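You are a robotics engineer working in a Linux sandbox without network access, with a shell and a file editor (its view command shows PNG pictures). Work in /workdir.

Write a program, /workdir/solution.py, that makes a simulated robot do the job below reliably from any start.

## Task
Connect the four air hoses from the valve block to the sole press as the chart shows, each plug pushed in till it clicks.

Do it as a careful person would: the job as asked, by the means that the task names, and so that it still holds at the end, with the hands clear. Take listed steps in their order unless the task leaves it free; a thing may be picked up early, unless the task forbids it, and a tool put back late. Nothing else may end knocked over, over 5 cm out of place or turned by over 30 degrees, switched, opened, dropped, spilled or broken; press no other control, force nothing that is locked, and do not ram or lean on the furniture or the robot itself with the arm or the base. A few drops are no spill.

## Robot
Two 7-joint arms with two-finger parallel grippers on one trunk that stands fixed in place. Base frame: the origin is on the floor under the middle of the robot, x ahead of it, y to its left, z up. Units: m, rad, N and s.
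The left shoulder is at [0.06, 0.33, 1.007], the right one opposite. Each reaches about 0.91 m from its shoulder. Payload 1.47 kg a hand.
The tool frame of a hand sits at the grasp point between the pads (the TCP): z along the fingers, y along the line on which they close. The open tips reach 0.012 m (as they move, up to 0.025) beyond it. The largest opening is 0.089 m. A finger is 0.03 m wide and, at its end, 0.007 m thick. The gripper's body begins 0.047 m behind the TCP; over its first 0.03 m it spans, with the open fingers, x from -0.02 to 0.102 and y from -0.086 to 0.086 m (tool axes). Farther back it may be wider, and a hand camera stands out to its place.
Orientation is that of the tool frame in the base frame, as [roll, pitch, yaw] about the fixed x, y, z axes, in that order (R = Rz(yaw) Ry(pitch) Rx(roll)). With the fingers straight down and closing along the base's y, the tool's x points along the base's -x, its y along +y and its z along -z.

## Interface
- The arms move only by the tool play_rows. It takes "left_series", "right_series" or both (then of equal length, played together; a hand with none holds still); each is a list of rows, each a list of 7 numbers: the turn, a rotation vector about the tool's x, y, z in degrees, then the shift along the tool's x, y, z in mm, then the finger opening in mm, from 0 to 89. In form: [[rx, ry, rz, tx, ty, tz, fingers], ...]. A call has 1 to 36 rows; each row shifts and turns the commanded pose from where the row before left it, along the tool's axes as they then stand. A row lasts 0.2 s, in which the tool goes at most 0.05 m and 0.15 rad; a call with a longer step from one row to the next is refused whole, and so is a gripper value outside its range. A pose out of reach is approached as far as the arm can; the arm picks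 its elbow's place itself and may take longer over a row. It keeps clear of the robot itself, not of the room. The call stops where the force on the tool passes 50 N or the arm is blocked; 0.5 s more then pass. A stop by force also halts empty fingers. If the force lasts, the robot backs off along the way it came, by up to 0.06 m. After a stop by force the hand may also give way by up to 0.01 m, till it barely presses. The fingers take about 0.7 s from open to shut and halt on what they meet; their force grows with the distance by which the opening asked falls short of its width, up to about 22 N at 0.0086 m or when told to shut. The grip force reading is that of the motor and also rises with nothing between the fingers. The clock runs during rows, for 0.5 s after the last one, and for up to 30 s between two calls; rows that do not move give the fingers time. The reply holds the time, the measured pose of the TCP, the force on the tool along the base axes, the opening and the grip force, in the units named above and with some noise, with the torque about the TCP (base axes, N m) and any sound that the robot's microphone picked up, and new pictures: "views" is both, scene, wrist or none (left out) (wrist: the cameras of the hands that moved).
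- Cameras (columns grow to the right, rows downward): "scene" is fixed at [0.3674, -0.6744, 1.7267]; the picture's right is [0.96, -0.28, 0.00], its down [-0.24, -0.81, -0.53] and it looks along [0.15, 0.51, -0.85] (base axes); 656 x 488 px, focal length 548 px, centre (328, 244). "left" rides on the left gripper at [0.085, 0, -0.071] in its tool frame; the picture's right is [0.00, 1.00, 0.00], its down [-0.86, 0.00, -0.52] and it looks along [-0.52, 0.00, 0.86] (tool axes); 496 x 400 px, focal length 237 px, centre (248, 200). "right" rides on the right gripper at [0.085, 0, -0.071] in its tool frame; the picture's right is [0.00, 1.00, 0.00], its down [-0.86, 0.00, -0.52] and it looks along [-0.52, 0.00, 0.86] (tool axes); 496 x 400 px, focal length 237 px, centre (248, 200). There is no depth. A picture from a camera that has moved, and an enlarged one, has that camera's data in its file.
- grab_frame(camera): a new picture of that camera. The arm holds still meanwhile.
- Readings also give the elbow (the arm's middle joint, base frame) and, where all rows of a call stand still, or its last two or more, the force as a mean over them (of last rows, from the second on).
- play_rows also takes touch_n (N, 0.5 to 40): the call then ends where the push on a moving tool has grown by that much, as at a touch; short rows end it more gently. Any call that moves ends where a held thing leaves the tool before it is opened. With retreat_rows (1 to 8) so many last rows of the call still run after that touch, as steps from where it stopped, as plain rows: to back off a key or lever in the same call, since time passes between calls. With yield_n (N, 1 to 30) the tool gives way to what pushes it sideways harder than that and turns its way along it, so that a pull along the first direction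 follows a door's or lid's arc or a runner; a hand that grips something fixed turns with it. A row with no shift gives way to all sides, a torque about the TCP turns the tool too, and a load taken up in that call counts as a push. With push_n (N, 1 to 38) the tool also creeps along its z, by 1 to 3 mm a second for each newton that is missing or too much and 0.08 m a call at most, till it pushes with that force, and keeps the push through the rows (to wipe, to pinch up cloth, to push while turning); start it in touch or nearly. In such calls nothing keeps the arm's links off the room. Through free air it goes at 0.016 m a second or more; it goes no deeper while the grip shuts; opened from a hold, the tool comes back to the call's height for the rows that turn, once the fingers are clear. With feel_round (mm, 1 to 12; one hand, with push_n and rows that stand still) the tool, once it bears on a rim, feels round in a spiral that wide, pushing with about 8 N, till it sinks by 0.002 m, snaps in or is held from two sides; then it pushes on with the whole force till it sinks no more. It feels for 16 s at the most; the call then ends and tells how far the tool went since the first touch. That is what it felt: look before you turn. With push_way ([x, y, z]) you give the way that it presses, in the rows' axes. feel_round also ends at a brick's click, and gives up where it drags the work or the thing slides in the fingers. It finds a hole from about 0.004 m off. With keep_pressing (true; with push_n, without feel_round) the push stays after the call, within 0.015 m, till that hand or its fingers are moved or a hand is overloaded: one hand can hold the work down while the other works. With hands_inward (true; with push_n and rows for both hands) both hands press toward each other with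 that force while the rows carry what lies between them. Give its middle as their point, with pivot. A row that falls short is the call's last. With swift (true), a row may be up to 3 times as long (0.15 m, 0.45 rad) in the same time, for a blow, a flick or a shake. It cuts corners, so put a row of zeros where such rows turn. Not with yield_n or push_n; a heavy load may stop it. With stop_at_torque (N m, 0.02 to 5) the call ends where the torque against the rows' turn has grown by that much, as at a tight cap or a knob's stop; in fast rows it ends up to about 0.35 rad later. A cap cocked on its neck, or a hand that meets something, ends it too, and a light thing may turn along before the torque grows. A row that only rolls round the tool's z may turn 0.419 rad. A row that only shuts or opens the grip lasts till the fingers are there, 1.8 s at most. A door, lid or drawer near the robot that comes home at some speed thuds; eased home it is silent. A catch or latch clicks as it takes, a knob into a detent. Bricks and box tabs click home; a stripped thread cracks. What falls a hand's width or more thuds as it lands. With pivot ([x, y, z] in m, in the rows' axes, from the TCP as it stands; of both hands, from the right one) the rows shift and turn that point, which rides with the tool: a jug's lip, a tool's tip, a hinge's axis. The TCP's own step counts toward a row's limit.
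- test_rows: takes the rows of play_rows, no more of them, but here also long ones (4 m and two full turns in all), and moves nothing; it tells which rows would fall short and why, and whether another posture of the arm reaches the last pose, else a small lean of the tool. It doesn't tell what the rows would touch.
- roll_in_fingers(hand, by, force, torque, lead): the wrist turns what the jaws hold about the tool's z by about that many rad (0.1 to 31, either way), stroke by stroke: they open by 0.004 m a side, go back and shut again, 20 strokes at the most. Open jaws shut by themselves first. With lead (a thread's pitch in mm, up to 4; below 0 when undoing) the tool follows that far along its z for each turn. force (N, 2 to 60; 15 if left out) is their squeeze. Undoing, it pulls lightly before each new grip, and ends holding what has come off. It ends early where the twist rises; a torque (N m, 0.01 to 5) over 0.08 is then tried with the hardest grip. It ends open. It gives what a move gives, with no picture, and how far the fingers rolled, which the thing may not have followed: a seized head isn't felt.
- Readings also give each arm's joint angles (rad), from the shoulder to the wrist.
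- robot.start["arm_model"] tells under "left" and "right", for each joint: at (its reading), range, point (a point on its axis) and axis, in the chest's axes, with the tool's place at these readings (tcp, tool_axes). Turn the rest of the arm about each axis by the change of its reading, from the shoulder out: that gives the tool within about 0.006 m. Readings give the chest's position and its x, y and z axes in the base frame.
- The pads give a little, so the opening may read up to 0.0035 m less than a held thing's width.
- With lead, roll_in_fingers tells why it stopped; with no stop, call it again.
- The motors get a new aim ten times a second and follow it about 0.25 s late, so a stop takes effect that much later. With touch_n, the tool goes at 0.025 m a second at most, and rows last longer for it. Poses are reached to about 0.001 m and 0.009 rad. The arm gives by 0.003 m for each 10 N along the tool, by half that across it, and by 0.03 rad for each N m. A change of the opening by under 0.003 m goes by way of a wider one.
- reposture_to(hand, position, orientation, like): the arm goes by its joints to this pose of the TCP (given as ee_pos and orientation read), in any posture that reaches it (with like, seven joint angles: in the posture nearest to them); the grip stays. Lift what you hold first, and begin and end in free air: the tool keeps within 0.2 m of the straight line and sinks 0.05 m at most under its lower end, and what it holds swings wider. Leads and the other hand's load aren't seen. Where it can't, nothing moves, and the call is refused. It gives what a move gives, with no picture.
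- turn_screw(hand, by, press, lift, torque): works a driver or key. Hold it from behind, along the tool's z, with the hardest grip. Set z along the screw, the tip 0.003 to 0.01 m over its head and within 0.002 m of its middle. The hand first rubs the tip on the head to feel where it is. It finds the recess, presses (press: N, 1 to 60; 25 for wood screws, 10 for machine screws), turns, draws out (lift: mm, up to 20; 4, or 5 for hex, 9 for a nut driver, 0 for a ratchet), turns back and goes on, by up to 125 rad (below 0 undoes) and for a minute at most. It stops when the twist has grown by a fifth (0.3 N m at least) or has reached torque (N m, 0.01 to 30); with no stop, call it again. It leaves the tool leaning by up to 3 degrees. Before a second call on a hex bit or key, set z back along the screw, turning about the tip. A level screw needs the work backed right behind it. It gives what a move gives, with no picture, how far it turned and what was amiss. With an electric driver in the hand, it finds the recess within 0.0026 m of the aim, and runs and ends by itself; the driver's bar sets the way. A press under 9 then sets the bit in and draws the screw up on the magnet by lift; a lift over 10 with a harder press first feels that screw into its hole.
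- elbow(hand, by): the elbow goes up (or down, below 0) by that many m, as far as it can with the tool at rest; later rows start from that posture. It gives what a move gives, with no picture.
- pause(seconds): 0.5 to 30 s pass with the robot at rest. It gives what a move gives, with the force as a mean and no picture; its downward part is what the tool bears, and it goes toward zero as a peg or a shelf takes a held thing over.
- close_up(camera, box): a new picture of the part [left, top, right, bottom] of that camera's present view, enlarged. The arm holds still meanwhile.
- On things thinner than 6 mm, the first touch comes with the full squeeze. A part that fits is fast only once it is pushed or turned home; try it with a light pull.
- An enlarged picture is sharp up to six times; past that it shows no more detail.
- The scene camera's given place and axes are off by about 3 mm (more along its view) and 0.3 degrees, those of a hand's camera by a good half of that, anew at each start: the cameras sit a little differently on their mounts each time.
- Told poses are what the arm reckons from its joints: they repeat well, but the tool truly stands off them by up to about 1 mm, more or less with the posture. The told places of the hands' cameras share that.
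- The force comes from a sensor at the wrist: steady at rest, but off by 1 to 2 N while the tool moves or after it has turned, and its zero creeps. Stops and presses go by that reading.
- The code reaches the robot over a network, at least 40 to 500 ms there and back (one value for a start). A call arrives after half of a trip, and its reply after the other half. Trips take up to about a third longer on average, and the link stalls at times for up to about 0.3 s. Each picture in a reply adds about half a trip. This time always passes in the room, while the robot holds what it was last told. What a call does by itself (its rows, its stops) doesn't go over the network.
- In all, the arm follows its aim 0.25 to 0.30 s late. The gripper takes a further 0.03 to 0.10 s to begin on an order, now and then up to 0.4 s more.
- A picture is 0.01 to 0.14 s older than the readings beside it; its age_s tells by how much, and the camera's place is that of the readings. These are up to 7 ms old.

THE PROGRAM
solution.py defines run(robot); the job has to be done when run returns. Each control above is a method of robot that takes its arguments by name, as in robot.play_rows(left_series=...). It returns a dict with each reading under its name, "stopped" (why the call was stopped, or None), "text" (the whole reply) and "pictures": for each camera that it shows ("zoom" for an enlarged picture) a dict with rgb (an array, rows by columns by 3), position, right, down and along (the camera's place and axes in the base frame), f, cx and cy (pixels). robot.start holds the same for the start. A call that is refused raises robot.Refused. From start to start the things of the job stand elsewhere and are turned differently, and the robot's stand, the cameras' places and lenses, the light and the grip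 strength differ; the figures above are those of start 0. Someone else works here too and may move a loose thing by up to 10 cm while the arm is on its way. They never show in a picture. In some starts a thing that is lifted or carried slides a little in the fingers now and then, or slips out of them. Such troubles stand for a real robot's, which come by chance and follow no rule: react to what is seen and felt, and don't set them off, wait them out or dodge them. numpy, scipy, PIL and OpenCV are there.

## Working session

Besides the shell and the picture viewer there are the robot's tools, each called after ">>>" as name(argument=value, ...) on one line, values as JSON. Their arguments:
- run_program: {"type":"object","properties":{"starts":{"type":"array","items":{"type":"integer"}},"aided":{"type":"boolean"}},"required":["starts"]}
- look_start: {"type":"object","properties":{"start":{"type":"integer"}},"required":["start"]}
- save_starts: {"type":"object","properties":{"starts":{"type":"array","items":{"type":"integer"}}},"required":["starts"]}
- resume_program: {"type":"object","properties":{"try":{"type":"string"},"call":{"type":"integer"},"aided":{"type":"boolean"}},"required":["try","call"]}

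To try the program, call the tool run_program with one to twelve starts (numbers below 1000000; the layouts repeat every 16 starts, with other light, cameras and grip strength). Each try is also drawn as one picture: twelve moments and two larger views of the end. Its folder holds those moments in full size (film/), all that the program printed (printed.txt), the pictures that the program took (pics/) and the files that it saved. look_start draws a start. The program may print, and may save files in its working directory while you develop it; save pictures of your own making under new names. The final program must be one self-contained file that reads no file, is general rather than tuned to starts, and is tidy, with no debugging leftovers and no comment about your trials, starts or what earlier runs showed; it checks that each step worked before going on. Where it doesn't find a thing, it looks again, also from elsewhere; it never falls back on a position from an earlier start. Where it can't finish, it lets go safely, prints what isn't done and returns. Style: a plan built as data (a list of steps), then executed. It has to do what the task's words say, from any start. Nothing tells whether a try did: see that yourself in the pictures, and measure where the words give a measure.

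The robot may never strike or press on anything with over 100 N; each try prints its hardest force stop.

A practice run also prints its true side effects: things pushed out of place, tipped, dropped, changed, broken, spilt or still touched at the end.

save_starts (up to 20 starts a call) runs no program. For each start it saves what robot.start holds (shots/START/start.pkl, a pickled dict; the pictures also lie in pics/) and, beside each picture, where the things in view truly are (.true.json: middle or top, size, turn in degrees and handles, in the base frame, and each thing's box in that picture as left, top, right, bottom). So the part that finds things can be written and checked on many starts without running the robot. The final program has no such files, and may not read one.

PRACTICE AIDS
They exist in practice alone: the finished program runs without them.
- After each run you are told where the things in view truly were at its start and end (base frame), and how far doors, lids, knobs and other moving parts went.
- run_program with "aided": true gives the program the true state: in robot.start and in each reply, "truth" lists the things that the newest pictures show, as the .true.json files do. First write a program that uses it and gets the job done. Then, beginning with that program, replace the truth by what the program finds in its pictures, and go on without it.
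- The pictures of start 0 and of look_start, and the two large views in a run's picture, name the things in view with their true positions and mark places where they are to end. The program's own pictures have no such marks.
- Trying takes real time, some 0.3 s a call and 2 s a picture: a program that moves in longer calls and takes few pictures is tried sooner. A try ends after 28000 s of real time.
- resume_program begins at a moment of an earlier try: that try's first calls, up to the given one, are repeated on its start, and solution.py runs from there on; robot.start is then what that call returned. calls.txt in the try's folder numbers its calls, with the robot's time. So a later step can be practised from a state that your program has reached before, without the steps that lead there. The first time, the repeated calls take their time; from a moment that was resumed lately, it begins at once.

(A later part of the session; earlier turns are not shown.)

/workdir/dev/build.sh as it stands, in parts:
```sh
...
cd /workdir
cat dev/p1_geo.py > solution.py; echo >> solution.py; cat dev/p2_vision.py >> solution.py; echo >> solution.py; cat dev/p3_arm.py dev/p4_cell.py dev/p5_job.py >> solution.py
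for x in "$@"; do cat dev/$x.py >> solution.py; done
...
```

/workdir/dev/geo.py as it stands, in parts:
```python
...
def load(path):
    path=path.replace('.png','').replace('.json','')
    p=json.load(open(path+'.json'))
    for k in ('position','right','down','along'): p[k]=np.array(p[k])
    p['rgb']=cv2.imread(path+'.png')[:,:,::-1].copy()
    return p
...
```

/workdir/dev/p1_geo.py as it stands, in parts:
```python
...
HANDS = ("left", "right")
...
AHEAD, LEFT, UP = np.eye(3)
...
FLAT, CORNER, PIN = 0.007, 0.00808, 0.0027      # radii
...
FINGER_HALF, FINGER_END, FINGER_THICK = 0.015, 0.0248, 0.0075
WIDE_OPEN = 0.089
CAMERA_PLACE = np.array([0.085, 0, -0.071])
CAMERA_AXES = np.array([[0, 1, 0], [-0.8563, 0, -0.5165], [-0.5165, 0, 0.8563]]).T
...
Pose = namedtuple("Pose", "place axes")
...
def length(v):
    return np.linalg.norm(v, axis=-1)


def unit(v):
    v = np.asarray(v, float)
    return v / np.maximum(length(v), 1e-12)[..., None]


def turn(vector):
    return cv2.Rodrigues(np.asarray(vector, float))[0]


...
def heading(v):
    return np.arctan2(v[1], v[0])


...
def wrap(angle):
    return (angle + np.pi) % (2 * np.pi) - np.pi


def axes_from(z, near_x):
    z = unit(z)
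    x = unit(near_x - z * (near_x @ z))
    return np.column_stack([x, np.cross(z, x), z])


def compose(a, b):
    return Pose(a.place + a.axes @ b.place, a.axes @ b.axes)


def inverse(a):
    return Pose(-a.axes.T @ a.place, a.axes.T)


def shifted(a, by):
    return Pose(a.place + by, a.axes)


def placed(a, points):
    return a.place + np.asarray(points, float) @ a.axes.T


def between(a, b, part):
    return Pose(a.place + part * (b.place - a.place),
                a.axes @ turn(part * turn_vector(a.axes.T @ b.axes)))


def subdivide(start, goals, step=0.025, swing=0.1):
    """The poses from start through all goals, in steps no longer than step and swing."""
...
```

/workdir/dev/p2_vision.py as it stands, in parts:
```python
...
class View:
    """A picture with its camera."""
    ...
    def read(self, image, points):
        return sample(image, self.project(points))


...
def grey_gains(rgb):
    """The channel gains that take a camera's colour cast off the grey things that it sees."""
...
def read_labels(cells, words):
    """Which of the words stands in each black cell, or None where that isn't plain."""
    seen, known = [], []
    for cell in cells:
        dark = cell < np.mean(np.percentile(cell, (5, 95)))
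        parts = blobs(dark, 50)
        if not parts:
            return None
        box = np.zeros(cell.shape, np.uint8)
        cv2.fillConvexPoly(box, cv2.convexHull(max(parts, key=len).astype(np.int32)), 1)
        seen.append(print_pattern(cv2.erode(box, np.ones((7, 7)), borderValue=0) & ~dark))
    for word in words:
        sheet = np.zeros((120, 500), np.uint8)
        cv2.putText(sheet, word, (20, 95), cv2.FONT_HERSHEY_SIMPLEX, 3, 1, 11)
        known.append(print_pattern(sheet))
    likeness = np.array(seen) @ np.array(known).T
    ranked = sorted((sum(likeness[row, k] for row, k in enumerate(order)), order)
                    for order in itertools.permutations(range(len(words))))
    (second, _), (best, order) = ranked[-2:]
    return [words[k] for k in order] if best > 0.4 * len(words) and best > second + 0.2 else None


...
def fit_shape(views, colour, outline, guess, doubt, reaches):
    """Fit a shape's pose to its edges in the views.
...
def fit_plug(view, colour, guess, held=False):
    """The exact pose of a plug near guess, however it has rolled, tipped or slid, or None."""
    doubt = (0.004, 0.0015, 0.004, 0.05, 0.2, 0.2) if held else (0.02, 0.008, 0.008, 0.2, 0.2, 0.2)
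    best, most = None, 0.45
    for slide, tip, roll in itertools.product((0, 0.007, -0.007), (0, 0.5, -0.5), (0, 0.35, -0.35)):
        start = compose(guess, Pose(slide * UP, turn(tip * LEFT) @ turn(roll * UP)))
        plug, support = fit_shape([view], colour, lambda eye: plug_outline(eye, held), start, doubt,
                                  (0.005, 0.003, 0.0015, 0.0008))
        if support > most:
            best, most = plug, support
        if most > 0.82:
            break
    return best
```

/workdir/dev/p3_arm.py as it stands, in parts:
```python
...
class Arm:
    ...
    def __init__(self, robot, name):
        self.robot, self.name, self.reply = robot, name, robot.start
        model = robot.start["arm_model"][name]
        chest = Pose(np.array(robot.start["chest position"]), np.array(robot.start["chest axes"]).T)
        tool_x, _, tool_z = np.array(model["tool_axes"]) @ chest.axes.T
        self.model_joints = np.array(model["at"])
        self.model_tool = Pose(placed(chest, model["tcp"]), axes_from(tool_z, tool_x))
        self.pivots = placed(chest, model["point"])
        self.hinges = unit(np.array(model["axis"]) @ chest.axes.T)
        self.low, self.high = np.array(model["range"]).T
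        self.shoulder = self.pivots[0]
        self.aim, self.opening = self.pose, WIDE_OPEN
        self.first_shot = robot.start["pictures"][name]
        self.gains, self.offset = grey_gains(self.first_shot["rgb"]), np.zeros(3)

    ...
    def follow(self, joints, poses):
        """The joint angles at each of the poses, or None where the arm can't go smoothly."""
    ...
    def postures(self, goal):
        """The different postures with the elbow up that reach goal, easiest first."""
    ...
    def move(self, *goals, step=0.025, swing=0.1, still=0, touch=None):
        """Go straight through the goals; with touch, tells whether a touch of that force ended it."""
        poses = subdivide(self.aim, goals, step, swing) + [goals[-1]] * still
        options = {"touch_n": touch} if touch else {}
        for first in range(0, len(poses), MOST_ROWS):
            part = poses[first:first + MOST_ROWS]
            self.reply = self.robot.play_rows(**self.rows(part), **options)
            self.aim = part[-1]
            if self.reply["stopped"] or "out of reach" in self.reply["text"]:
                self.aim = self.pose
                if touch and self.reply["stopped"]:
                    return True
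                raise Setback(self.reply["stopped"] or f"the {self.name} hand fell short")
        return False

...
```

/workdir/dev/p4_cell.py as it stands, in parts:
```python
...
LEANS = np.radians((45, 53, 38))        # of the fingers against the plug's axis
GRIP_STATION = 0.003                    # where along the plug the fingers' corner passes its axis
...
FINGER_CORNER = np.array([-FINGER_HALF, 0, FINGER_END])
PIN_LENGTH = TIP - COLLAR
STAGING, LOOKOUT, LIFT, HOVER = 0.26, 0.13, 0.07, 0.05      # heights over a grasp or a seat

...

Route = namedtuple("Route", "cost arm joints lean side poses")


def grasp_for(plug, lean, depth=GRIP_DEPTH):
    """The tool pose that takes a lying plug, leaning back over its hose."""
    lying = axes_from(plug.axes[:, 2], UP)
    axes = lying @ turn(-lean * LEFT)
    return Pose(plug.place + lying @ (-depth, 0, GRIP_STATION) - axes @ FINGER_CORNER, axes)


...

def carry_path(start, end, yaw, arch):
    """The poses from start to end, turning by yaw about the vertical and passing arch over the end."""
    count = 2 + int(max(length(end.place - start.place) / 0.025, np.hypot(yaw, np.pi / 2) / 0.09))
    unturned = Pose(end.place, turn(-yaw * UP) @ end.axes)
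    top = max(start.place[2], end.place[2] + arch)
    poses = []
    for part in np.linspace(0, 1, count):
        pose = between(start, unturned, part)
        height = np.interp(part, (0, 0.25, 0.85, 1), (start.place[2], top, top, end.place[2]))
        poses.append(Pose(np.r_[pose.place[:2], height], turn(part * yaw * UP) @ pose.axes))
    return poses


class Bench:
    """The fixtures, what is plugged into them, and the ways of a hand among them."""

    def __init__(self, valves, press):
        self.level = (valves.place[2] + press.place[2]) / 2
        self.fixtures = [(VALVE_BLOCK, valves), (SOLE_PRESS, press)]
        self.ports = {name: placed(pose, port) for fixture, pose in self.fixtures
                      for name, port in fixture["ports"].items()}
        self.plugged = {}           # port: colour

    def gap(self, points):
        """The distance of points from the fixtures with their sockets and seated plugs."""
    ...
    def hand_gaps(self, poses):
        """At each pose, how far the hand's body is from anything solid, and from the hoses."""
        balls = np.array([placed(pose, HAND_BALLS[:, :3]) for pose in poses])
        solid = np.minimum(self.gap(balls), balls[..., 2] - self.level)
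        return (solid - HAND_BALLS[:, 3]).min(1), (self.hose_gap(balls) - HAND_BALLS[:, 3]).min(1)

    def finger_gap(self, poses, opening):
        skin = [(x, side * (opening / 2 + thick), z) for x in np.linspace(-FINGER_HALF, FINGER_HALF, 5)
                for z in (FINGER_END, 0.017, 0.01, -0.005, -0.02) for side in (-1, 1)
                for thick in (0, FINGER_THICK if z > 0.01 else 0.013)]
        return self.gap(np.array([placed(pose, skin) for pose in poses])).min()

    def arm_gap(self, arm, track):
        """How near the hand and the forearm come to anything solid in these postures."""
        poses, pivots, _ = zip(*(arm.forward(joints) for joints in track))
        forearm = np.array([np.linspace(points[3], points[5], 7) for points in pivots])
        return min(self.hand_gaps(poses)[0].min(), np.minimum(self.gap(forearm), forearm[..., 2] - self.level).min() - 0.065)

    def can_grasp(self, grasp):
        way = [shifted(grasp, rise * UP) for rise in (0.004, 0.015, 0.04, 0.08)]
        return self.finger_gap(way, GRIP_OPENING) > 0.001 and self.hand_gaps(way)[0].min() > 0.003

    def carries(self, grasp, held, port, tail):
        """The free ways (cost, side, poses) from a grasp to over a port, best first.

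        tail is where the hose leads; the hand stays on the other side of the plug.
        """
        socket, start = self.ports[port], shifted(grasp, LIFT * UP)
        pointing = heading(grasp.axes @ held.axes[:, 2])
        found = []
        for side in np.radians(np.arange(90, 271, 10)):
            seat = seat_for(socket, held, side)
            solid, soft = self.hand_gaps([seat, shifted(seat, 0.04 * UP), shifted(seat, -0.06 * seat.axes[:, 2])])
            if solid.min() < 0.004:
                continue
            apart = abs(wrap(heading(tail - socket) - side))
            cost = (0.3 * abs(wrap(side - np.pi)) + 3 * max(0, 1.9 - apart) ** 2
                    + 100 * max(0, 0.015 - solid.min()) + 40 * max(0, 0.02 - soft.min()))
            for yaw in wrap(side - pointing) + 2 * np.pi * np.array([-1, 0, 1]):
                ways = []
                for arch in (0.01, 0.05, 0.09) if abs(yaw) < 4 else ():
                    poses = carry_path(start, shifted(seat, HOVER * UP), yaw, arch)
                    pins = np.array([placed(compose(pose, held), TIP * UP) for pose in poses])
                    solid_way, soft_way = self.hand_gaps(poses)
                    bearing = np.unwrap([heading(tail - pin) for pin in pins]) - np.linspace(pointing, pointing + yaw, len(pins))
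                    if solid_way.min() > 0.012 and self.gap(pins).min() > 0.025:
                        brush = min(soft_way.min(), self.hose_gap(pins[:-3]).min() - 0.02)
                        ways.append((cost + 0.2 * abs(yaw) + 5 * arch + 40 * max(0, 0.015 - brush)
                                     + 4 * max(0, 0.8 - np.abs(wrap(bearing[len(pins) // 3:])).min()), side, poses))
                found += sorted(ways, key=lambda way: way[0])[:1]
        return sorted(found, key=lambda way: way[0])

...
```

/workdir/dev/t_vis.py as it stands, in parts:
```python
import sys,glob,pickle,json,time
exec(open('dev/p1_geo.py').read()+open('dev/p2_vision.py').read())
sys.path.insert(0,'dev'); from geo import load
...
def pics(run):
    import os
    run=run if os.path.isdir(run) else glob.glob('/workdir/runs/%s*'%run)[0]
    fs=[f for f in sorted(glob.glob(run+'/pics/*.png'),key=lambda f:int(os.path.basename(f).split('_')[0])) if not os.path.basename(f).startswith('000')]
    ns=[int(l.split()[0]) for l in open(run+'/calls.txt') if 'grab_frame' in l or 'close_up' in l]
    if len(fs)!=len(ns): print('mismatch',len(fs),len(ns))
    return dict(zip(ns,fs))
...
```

View /tmp/m.png

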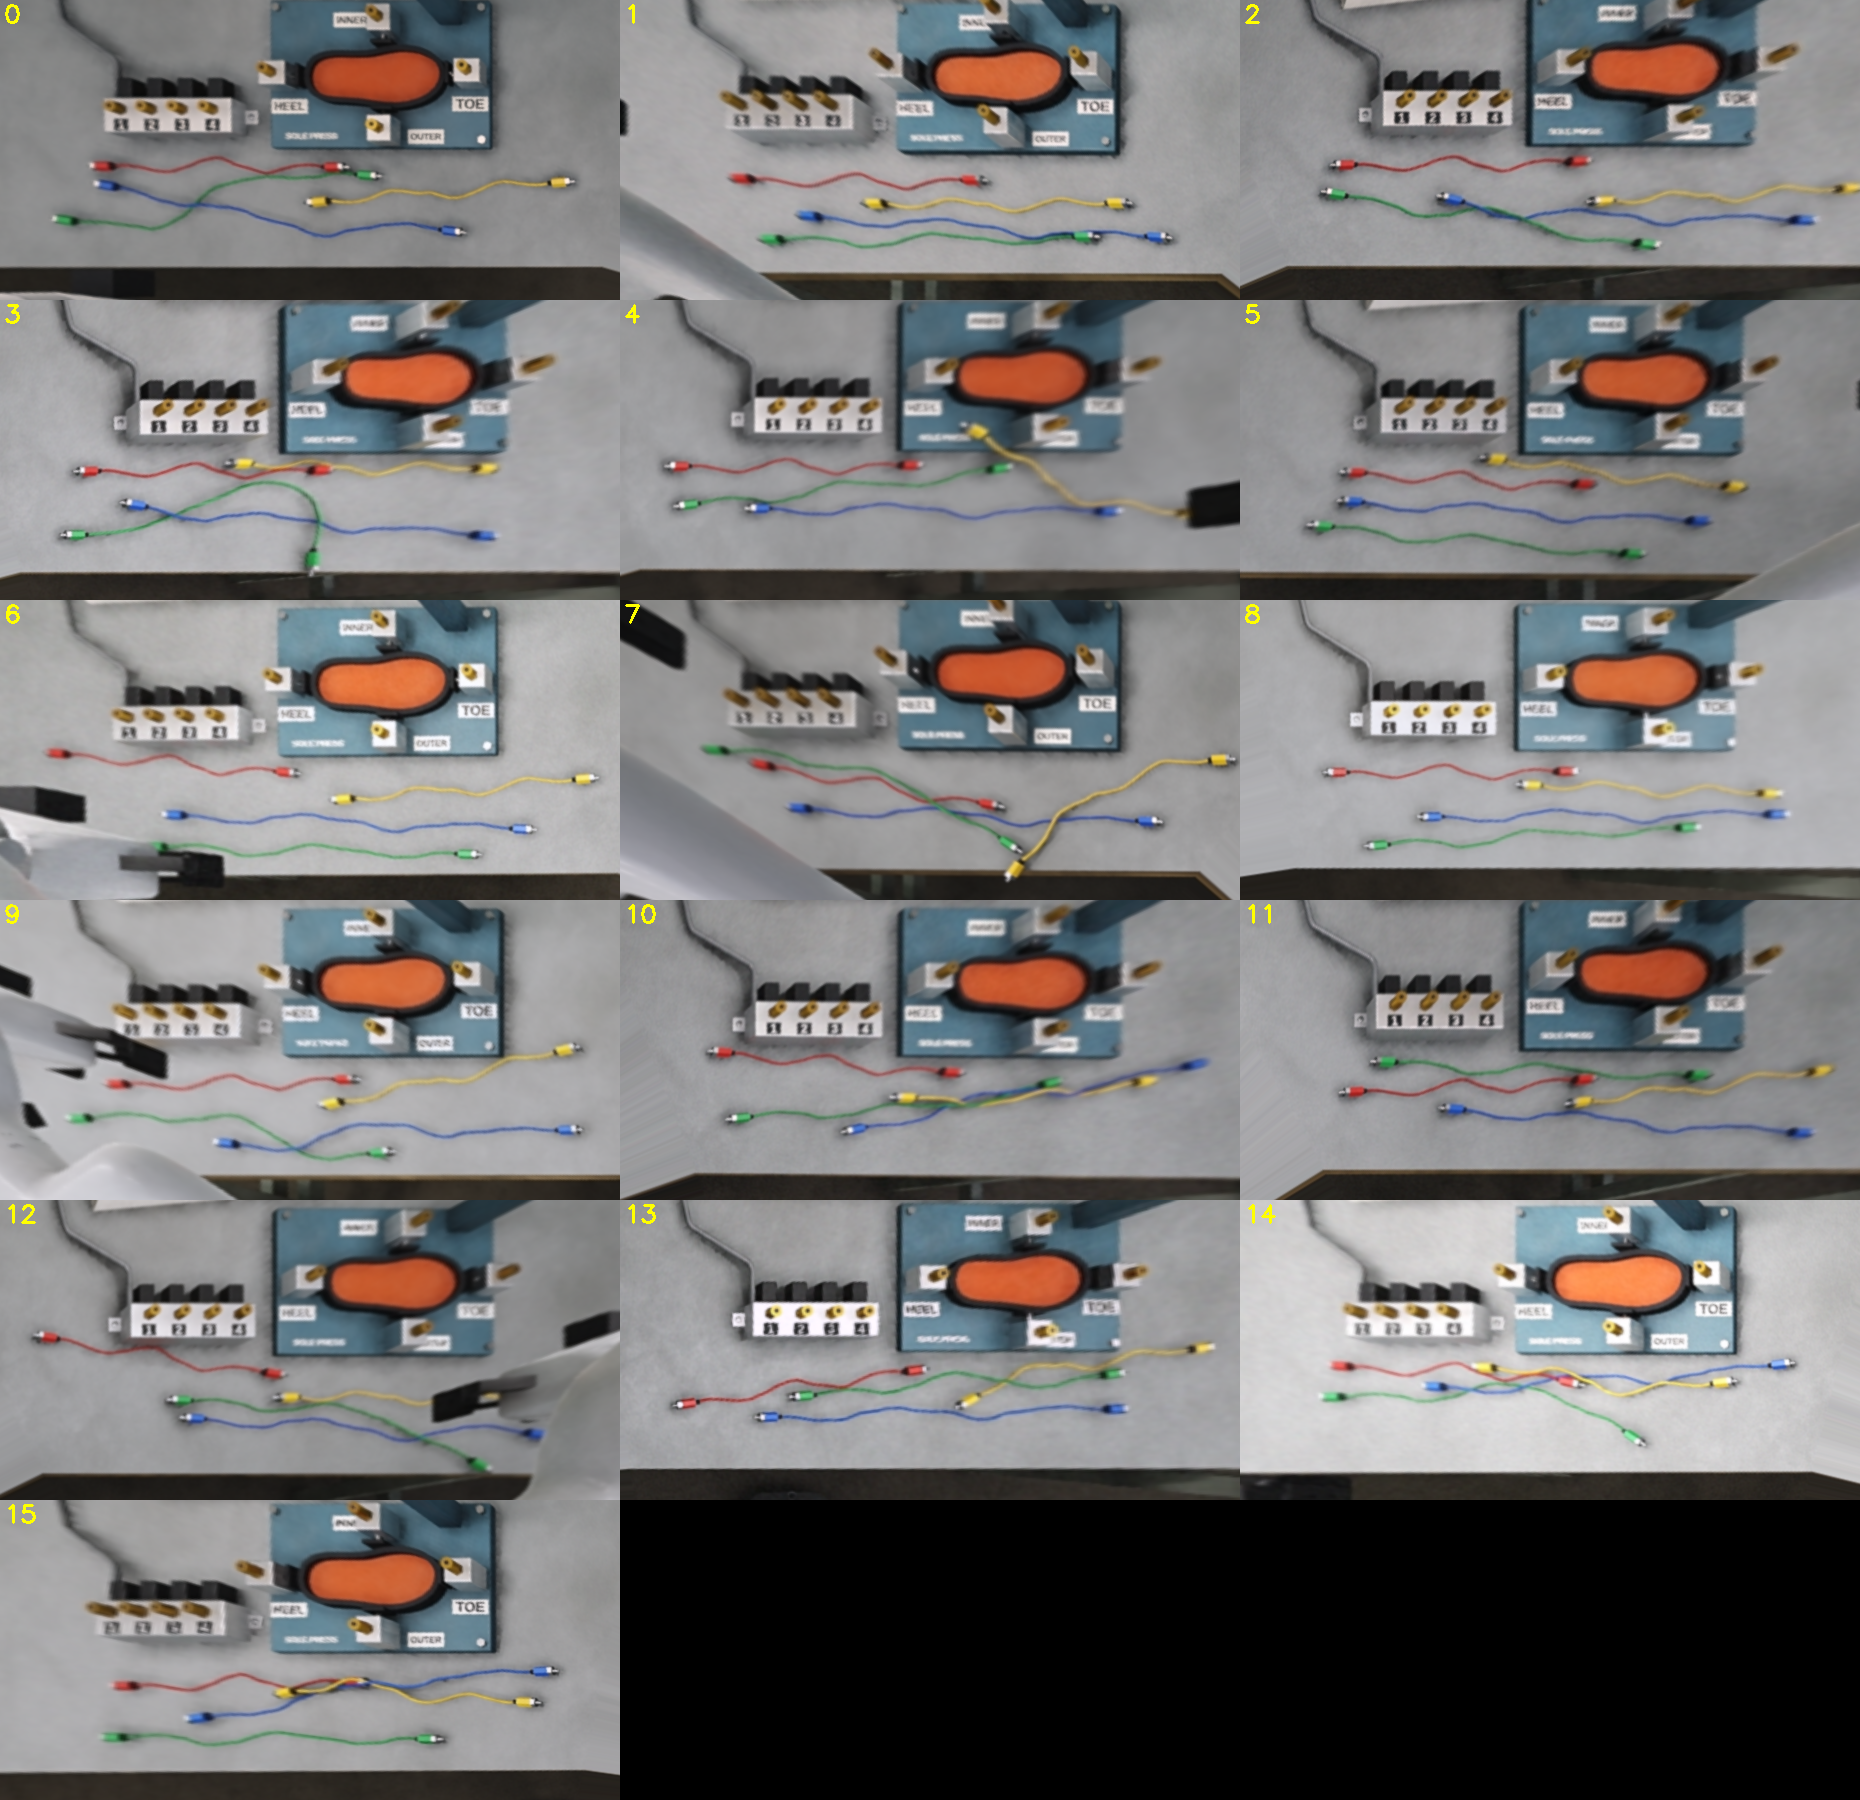

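View /workdir/runs/012_start0/film.png

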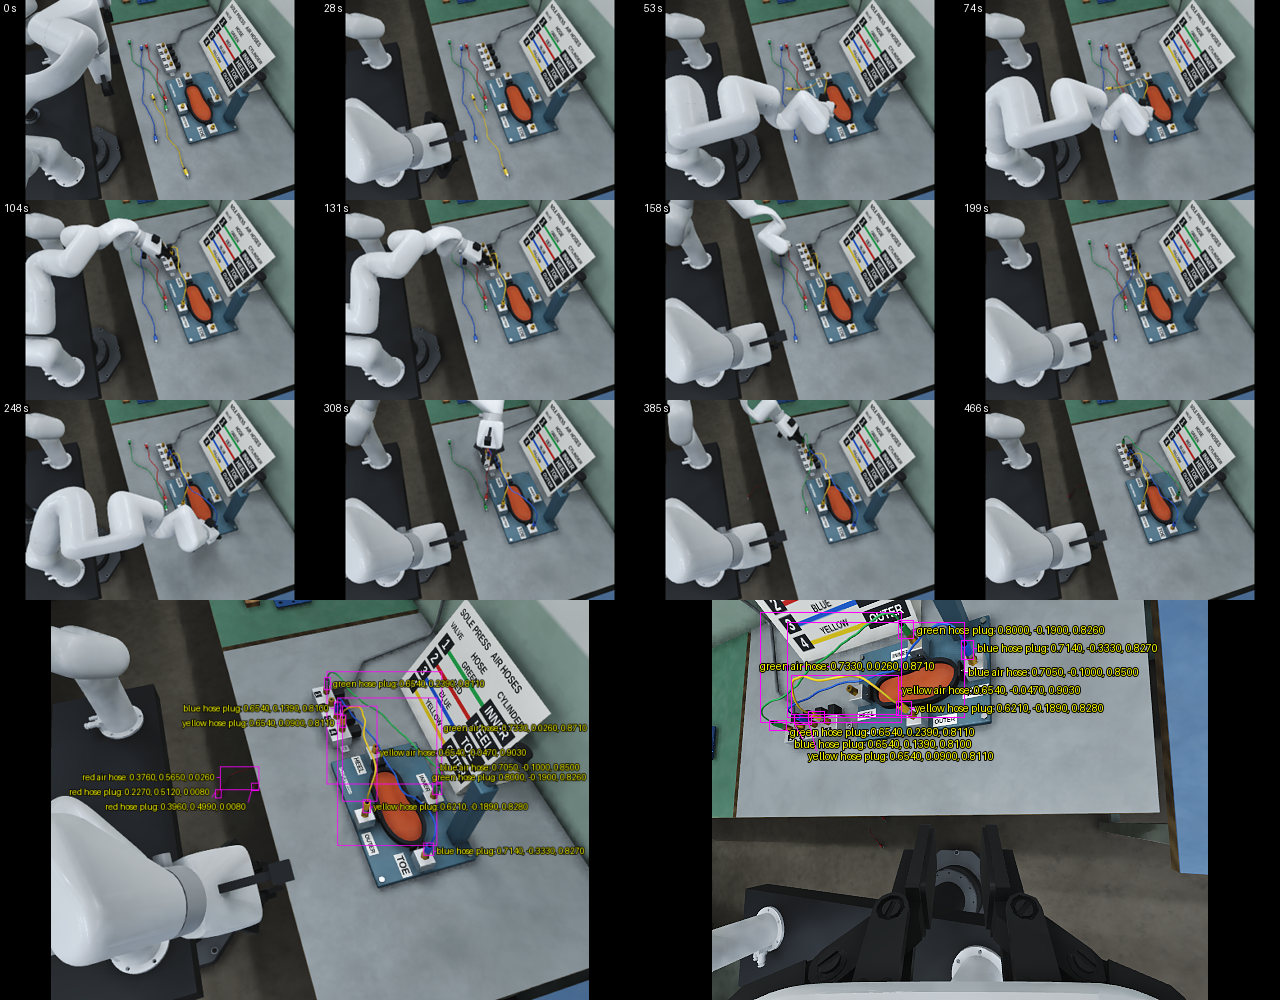

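```bash
cd /workdir; export OMP_NUM_THREADS=1; python dev/layouts.py; cat > dev/t_two.py <<'E'
import sys; sys.path.insert(0,'dev')
from t_vis import *
np.set_printoptions(precision=1,suppress=True,linewidth=200)
P=pics('012');log=pickle.load(open('runs/012_start0/log.pkl','rb'))
OFF={'l':np.array([-.0002,-.0005,.0042]),'r':np.array([.001,-.0008,-.0017])}
G={h[0]:grey_gains(load('runs/012_start0/pics/000_'+h)['rgb']) for h in HANDS}
PL={e[1]:e for e in log if e[0]=='plug'};SO={e[1]:e for e in log if e[0]=='socket'};MV=[e for e in log if e[0]=='move']
for n in sorted(SO)[::2]:
    vs=[];H=[]
    for k in(n,n+2):
        p=load(P[k]);e=PL[k];h='l' if length(p['position']-e[4])<1e-4 else 'r';v=View(p,G[h],OFF[h]);vs.append(v)
        g=Pose(*e[2]);q=fit_plug(v,e[6],Pose(g.place+v.eye-e[4],g.axes),True)
        A=v.axes@CAMERA_AXES.T;A=axes_from(A[:,2],A[:,0]);T=Pose(p['position']-A@CAMERA_PLACE,A);H.append(compose(inverse(T),q))
    m=[e for e in MV if n<e[1]<n+26][-1];T=Pose(*m[4]);pin=placed(compose(T,H[1]),.024*UP);r=unit((pin-v.eye)*(1,1,0));s=np.cross(UP,r)
    k0=Pose(*SO[n][2]);D=(.003,)*3+(1e-4,)*3
    a,sa=fit_shape(vs[:1],'brass',socket_outline,k0,D,(.005,.003,.0015,.0008))
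    b,sb=fit_shape(vs,'brass',socket_outline,a,D,(.0015,.0008,.0006))
    print(n,h,'high',np.array([(a.place-pin)@r,(a.place-pin)@s])*1000,'%.2f'%sa,'both',np.array([(b.place-pin)@r,(b.place-pin)@s,(b.place-pin)[2]-.0055])*1000,'%.2f'%sb)
E
python dev/t_two.py
```

```text
{'name': 'green air hose', 'centre': [0.513, 0.108, 0.743], 'corners': [[0.552, -0.129, 0.747], [0.472, 0.342, 0.747], [0.472, 0.342, 0.747], [0.552, -0.129, 0.747]], 'top_z': 0.747, 'box': [286, 171, 495, 208]}
 0 y AV  16 BP -24 AP -11 BV -19 | b AV -11 BP   6 AP -32 BV -38 | r AV  -9 BP  -4 AP -22 BV -24 | g AV -11 BP  12 AP -25 BV -29
 1 y AV   6 BP -14 AP -20 BV -25 | b AV   1 BP  -4 AP -31 BV -41 | r AV  -6 BP  -5 AP -20 BV -25 | g AV   5 BP   1 AP -16 BV -32
 2 y AV  21 BP -26 AP  -6 BV -15 | b AV   3 BP  -7 AP -31 BV -43 | r AV -11 BP  -2 AP -23 BV -23 | g AV  -4 BP   7 AP -15 BV -35
 3 y AV   1 BP -13 AP -25 BV -33 | b AV  -8 BP   3 AP -33 BV -39 | r AV -13 BP   0 AP -23 BV -21 | g AV  -3 BP  24 AP   2 BV -16
 4 y AV  19 BP -31 AP  -8 BV -20 | b AV  -7 BP   2 AP -37 BV -39 | r AV -17 BP   3 AP -24 BV -17 | g AV -11 BP  10 AP -28 BV -32
 5 y AV   4 BP -16 AP -22 BV -33 | b AV -12 BP   7 AP -35 BV -37 | r AV  -8 BP  -4 AP -20 BV -24 | g AV  -5 BP  10 AP -15 BV -31
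 6 y AV  19 BP -27 AP  -8 BV -17 | b AV  -1 BP  -2 AP -33 BV -42 | r AV -18 BP   3 AP -24 BV -18 | g AV   6 BP   1 AP -13 BV -31
 7 y AV  23 BP -16 AP  -4 BV  -1 | b AV  -1 BP  -3 AP -34 BV -42 | r AV  -2 BP  -9 AP -14 BV -28 | g AV  -5 BP   3 AP -15 BV -41
 8 y AV  12 BP -21 AP -15 BV -24 | b AV   1 BP  -5 AP -34 BV -41 | r AV -10 BP  -2 AP -22 BV -23 | g AV   2 BP   3 AP -17 BV -30
 9 y AV  15 BP -24 AP -12 BV -19 | b AV   5 BP  -6 AP -30 BV -37 | r AV  -9 BP  -3 AP -21 BV -23 | g AV  -6 BP  11 AP -14 BV -31
10 y AV   9 BP -19 AP -17 BV -24 | b AV   4 BP -10 AP -38 BV -39 | r AV -10 BP  -4 AP -23 BV -25 | g AV  -3 BP   3 AP -27 BV -35
11 y AV  18 BP -25 AP  -9 BV -17 | b AV   4 BP  -8 AP -30 BV -42 | r AV  -8 BP  -2 AP -20 BV -22 | g AV   0 BP  -4 AP -26 BV -44
12 y AV  12 BP -20 AP -15 BV -23 | b AV   2 BP  -5 AP -31 BV -41 | r AV -19 BP   3 AP -23 BV -17 | g AV  10 BP  -6 AP  -9 BV -36
13 y AV  19 BP -26 AP  -8 BV -15 | b AV  -6 BP   1 AP -37 BV -39 | r AV -16 BP   4 AP -24 BV -15 | g AV   7 BP  -6 AP -23 BV -37
14 y AV   3 BP -14 AP -23 BV -31 | b AV   0 BP  -7 AP -41 BV -47 | r AV  -9 BP  -3 AP -21 BV -24 | g AV  -4 BP   7 AP -16 BV -35
15 y AV  11 BP -20 AP -15 BV -24 | b AV   0 BP  -6 AP -40 BV -41 | r AV  -5 BP  -6 AP -19 BV -25 | g AV   0 BP   5 AP -16 BV -32
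39 r high [ 0.6 -0.1] 0.80 both [-0.1 -0.1 -1. ] 0.55
75 r high [ 1.5 -0.2] 0.88 both [ 1.7 -0.1 -1.1] 0.82
119 l high [-0.4 -0.2] 0.87 both [-0.5 -0.1  0.2] 0.66
158 r high [-0.6  0.3] 0.91 both [-1.1  0.2 -0.7] 0.64
196 l high [1.5 0.2] 0.85 both [-0.1 -0.2 -0.5] 0.66
231 l high [ 0.1 -0.1] 0.94 both [-2.2 -0.1 -9.3] 0.78
264 l high [0.8 0. ] 0.90 both [0.3 0.  0.1] 0.66
302 r high [ 1.3 -0.3] 0.92 both [-0.2 -0.3  0.3] 0.66
```

```bash
cd /workdir; cp -r dev /tmp/dev_v1; python - <<'E'
import re
def sub(f,a,b,n=1):
    s=open(f).read(); assert s.count(a)>=1,(f,a); open(f,'w').write(s.replace(a,b,n))
f='dev/p2_vision.py'
sub(f,'''    return [words[k] for k in order] if best > 0.4 * len(words) and best > second + 0.2 else None''',
'''    plain = min(likeness[row, k] for row, k in enumerate(order)) > 0.5 and best > second + 0.2
    return [words[k] for k in order] if plain else None''')
sub(f,'best, most = None, 0.45','best, most = None, 0.6')
f='dev/p3_arm.py'
sub(f,'''        self.aim, self.opening = self.pose, WIDE_OPEN
''','''        self.aim, self.opening, self.heard = self.pose, WIDE_OPEN, ""
''')
sub(f,'''            self.aim = part[-1]
''','''            self.aim = part[-1]
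            self.heard += self.reply.get("heard") or ""
''')
f='dev/p4_cell.py'
sub(f,'''    return Pose(plug.place + lying @ (-depth, 0, GRIP_STATION) - axes @ FINGER_CORNER, axes)
''','''    station = np.interp(lean, (max(LEANS), np.pi / 2), (GRIP_STATION, -FINGER_HALF))
    return Pose(plug.place + lying @ (-depth, 0, station) - axes @ FINGER_CORNER, axes)


def held_at(lean, depth):
    """The pose in the hand of a plug that is taken so."""
    plug = Pose(np.zeros(3), axes_from(AHEAD, UP))
    return compose(inverse(grasp_for(plug, lean, depth)), plug)
''')
s=open(f).read()
a=s.index('def carry_path');b=s.index('class Bench')
s=s[:a]+'''def carry_path(start, end, yaw, arch, via=()):
    """The poses from start to end, turning by yaw about the vertical and passing arch over the end."""
    corners = np.array([start.place, *via, end.place])[:, :2]
    run = np.r_[0, np.cumsum(length(np.diff(corners, axis=0)))]
    count = 2 + int(max(run[-1] / 0.025, np.hypot(yaw, np.pi / 2) / 0.09))
    unturned = Pose(end.place, turn(-yaw * UP) @ end.axes)
    top = max(start.place[2], end.place[2] + arch)
    poses = []
    for part in np.linspace(0, 1, count):
        place = [np.interp(part * run[-1], run, column) for column in corners.T]
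        height = np.interp(part, (0, 0.25, 0.85, 1), (start.place[2], top, top, end.place[2]))
        poses.append(Pose(np.r_[place, height], turn(part * yaw * UP) @ between(start, unturned, part).axes))
    return poses


'''+s[b:]
open(f,'w').write(s)
sub(f,'''        self.plugged = {}           # port: colour
''','''        self.plugged = {}           # port: colour
        self.strip = compose(press, Pose(np.array([STRIP, 0.17, FLAT]), np.eye(3)))
''')
sub(f,'''STAGING, LOOKOUT''','''STRIP = -0.19                           # the free strip before the fixtures, from the press's middle
STAGING, LOOKOUT''')
sub(f,'''    def carries(self, grasp, held, port, tail):
        """The free ways (cost, side, poses) from a grasp to over a port, best first.

        tail is where the hose leads; the hand stays on the other side of the plug.
        """
        socket, start = self.ports[port], shifted(grasp, LIFT * UP)
''','''    def detour(self, start, socket, tail):
        """Where to draw a hose first, so that its loose tail isn't dragged in among the fixtures."""
        span, via, drawn = length(tail - start), [], tail
        if min(length(tail - port) for port in self.ports.values()) > 1e-6:
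            first, last = placed(inverse(self.strip), [start, tail])[:, 1]
            for distance in np.arange(0.02, 0.36, 0.01):
                if length(drawn - socket) > span - 0.02:
                    via = [placed(self.strip, (0, first + distance * np.sign(first - last), 0))]
                    drawn = via[0] + min(span, length(drawn - via[0])) * unit(drawn - via[0])
        return via if length(drawn - socket) <= span - 0.02 else []

    def carries(self, grasp, held, port, tail):
        """The free ways (cost, side, poses) from a grasp to over a port, best first.

        tail is where the hose leads; the hand stays on the other side of the plug.
        """
        socket, start = self.ports[port], shifted(grasp, LIFT * UP)
        via = self.detour(grasp.place, socket, tail)
''')
sub(f,'carry_path(start, shifted(seat, HOVER * UP), yaw, arch)','carry_path(start, shifted(seat, HOVER * UP), yaw, arch, via)')
open(f,'a').write('''
    def rests(self, plug, tail, reach, clutter):
        """Poses on the free strip for a plug, pointing away from its tail, the best first."""
        spots = placed(self.strip, list(itertools.product((0, -0.03), np.arange(-0.5, 0.51, 0.03), (0,))))
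        cost = (0.5 * length(spots - plug.place) + np.abs(length(spots - tail) - reach + 0.02)
                + 10 * np.maximum(0, length(spots - tail) - reach)
                + 5 * np.maximum(0, 0.04 - length(spots[:, None] - clutter).min(1, initial=1)))
        return [Pose(spot, axes_from((spot - tail) * (0.4, 1, 0), UP)) for spot in spots[cost.argsort()[:3]]]

    def removals(self, arms, plug, rests):
        """The ways to lift an awkward plug from any side and lay it at one of the rests, best first."""
        found = []
        for flip, lean in itertools.product((0, np.pi), np.radians((88, 70, 50))):
            grasp = grasp_for(Pose(plug.place, plug.axes @ turn(flip * AHEAD)), lean)
            if not self.can_grasp(grasp):
                continue
            staging, start = shifted(grasp, STAGING * UP), shifted(grasp, (LIFT + 0.02) * UP)
            brush = 40 * max(0, 0.02 - self.hand_gaps([grasp, start])[1].min())
            for arm in arms:
                for joints, (rank, rest) in itertools.product(arm.postures(staging), enumerate(rests)):
                    end = shifted(grasp_for(Pose(rest.place, rest.axes @ turn(flip * AHEAD)), lean), LIFT * UP)
                    poses = carry_path(start, end, wrap(heading(rest.axes[:, 2]) - heading(plug.axes[:, 2])), 0.02)
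                    if self.finger_gap(poses, 2 * CORNER) < 0.02:
                        poses = carry_path(start, end, wrap(heading(rest.axes[:, 2]) - heading(plug.axes[:, 2])), 0.08)
                    track = arm.follow(joints, subdivide(staging, [grasp, start], 0.04) + poses + [shifted(end, -LIFT * UP)])
                    if track and self.arm_gap(arm, track[::3]) > 0 and self.finger_gap(poses, 2 * CORNER) > 0.005:
                        cost = max(map(arm.strain, track)) + brush + 0.3 * rank + 0.1 * flip - lean
                        found.append(Removal(cost, arm, joints, lean, flip, poses))
        return sorted(found, key=lambda removal: removal.cost)
''')
sub(f,'''Route = namedtuple("Route", "cost arm joints lean side poses")
''','''Route = namedtuple("Route", "cost arm joints lean side poses")
Removal = namedtuple("Removal", "cost arm joints lean flip poses")
''')
E
grep -n "def " dev/p4_cell.py
```

```text
23:def grasp_for(plug, lean, depth=GRIP_DEPTH):
31:def held_at(lean, depth):
37:def seat_for(socket, held, side):
43:def in_pads(held):
48:def grip_depth(held):
53:def carry_path(start, end, yaw, arch, via=()):
71:    def __init__(self, valves, press):
79:    def gap(self, points):
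92:    def hose_gap(self, points):
100:    def hand_gaps(self, poses):
106:    def finger_gap(self, poses, opening):
112:    def arm_gap(self, arm, track):
118:    def can_grasp(self, grasp):
122:    def detour(self, start, socket, tail):
133:    def carries(self, grasp, held, port, tail):
164:    def routes(self, arm, joints, lean, carries):
178:    def best_routes(self, arms, plug, port, tail):
192:    def rests(self, plug, tail, reach, clutter):
200:    def removals(self, arms, plug, rests):
```

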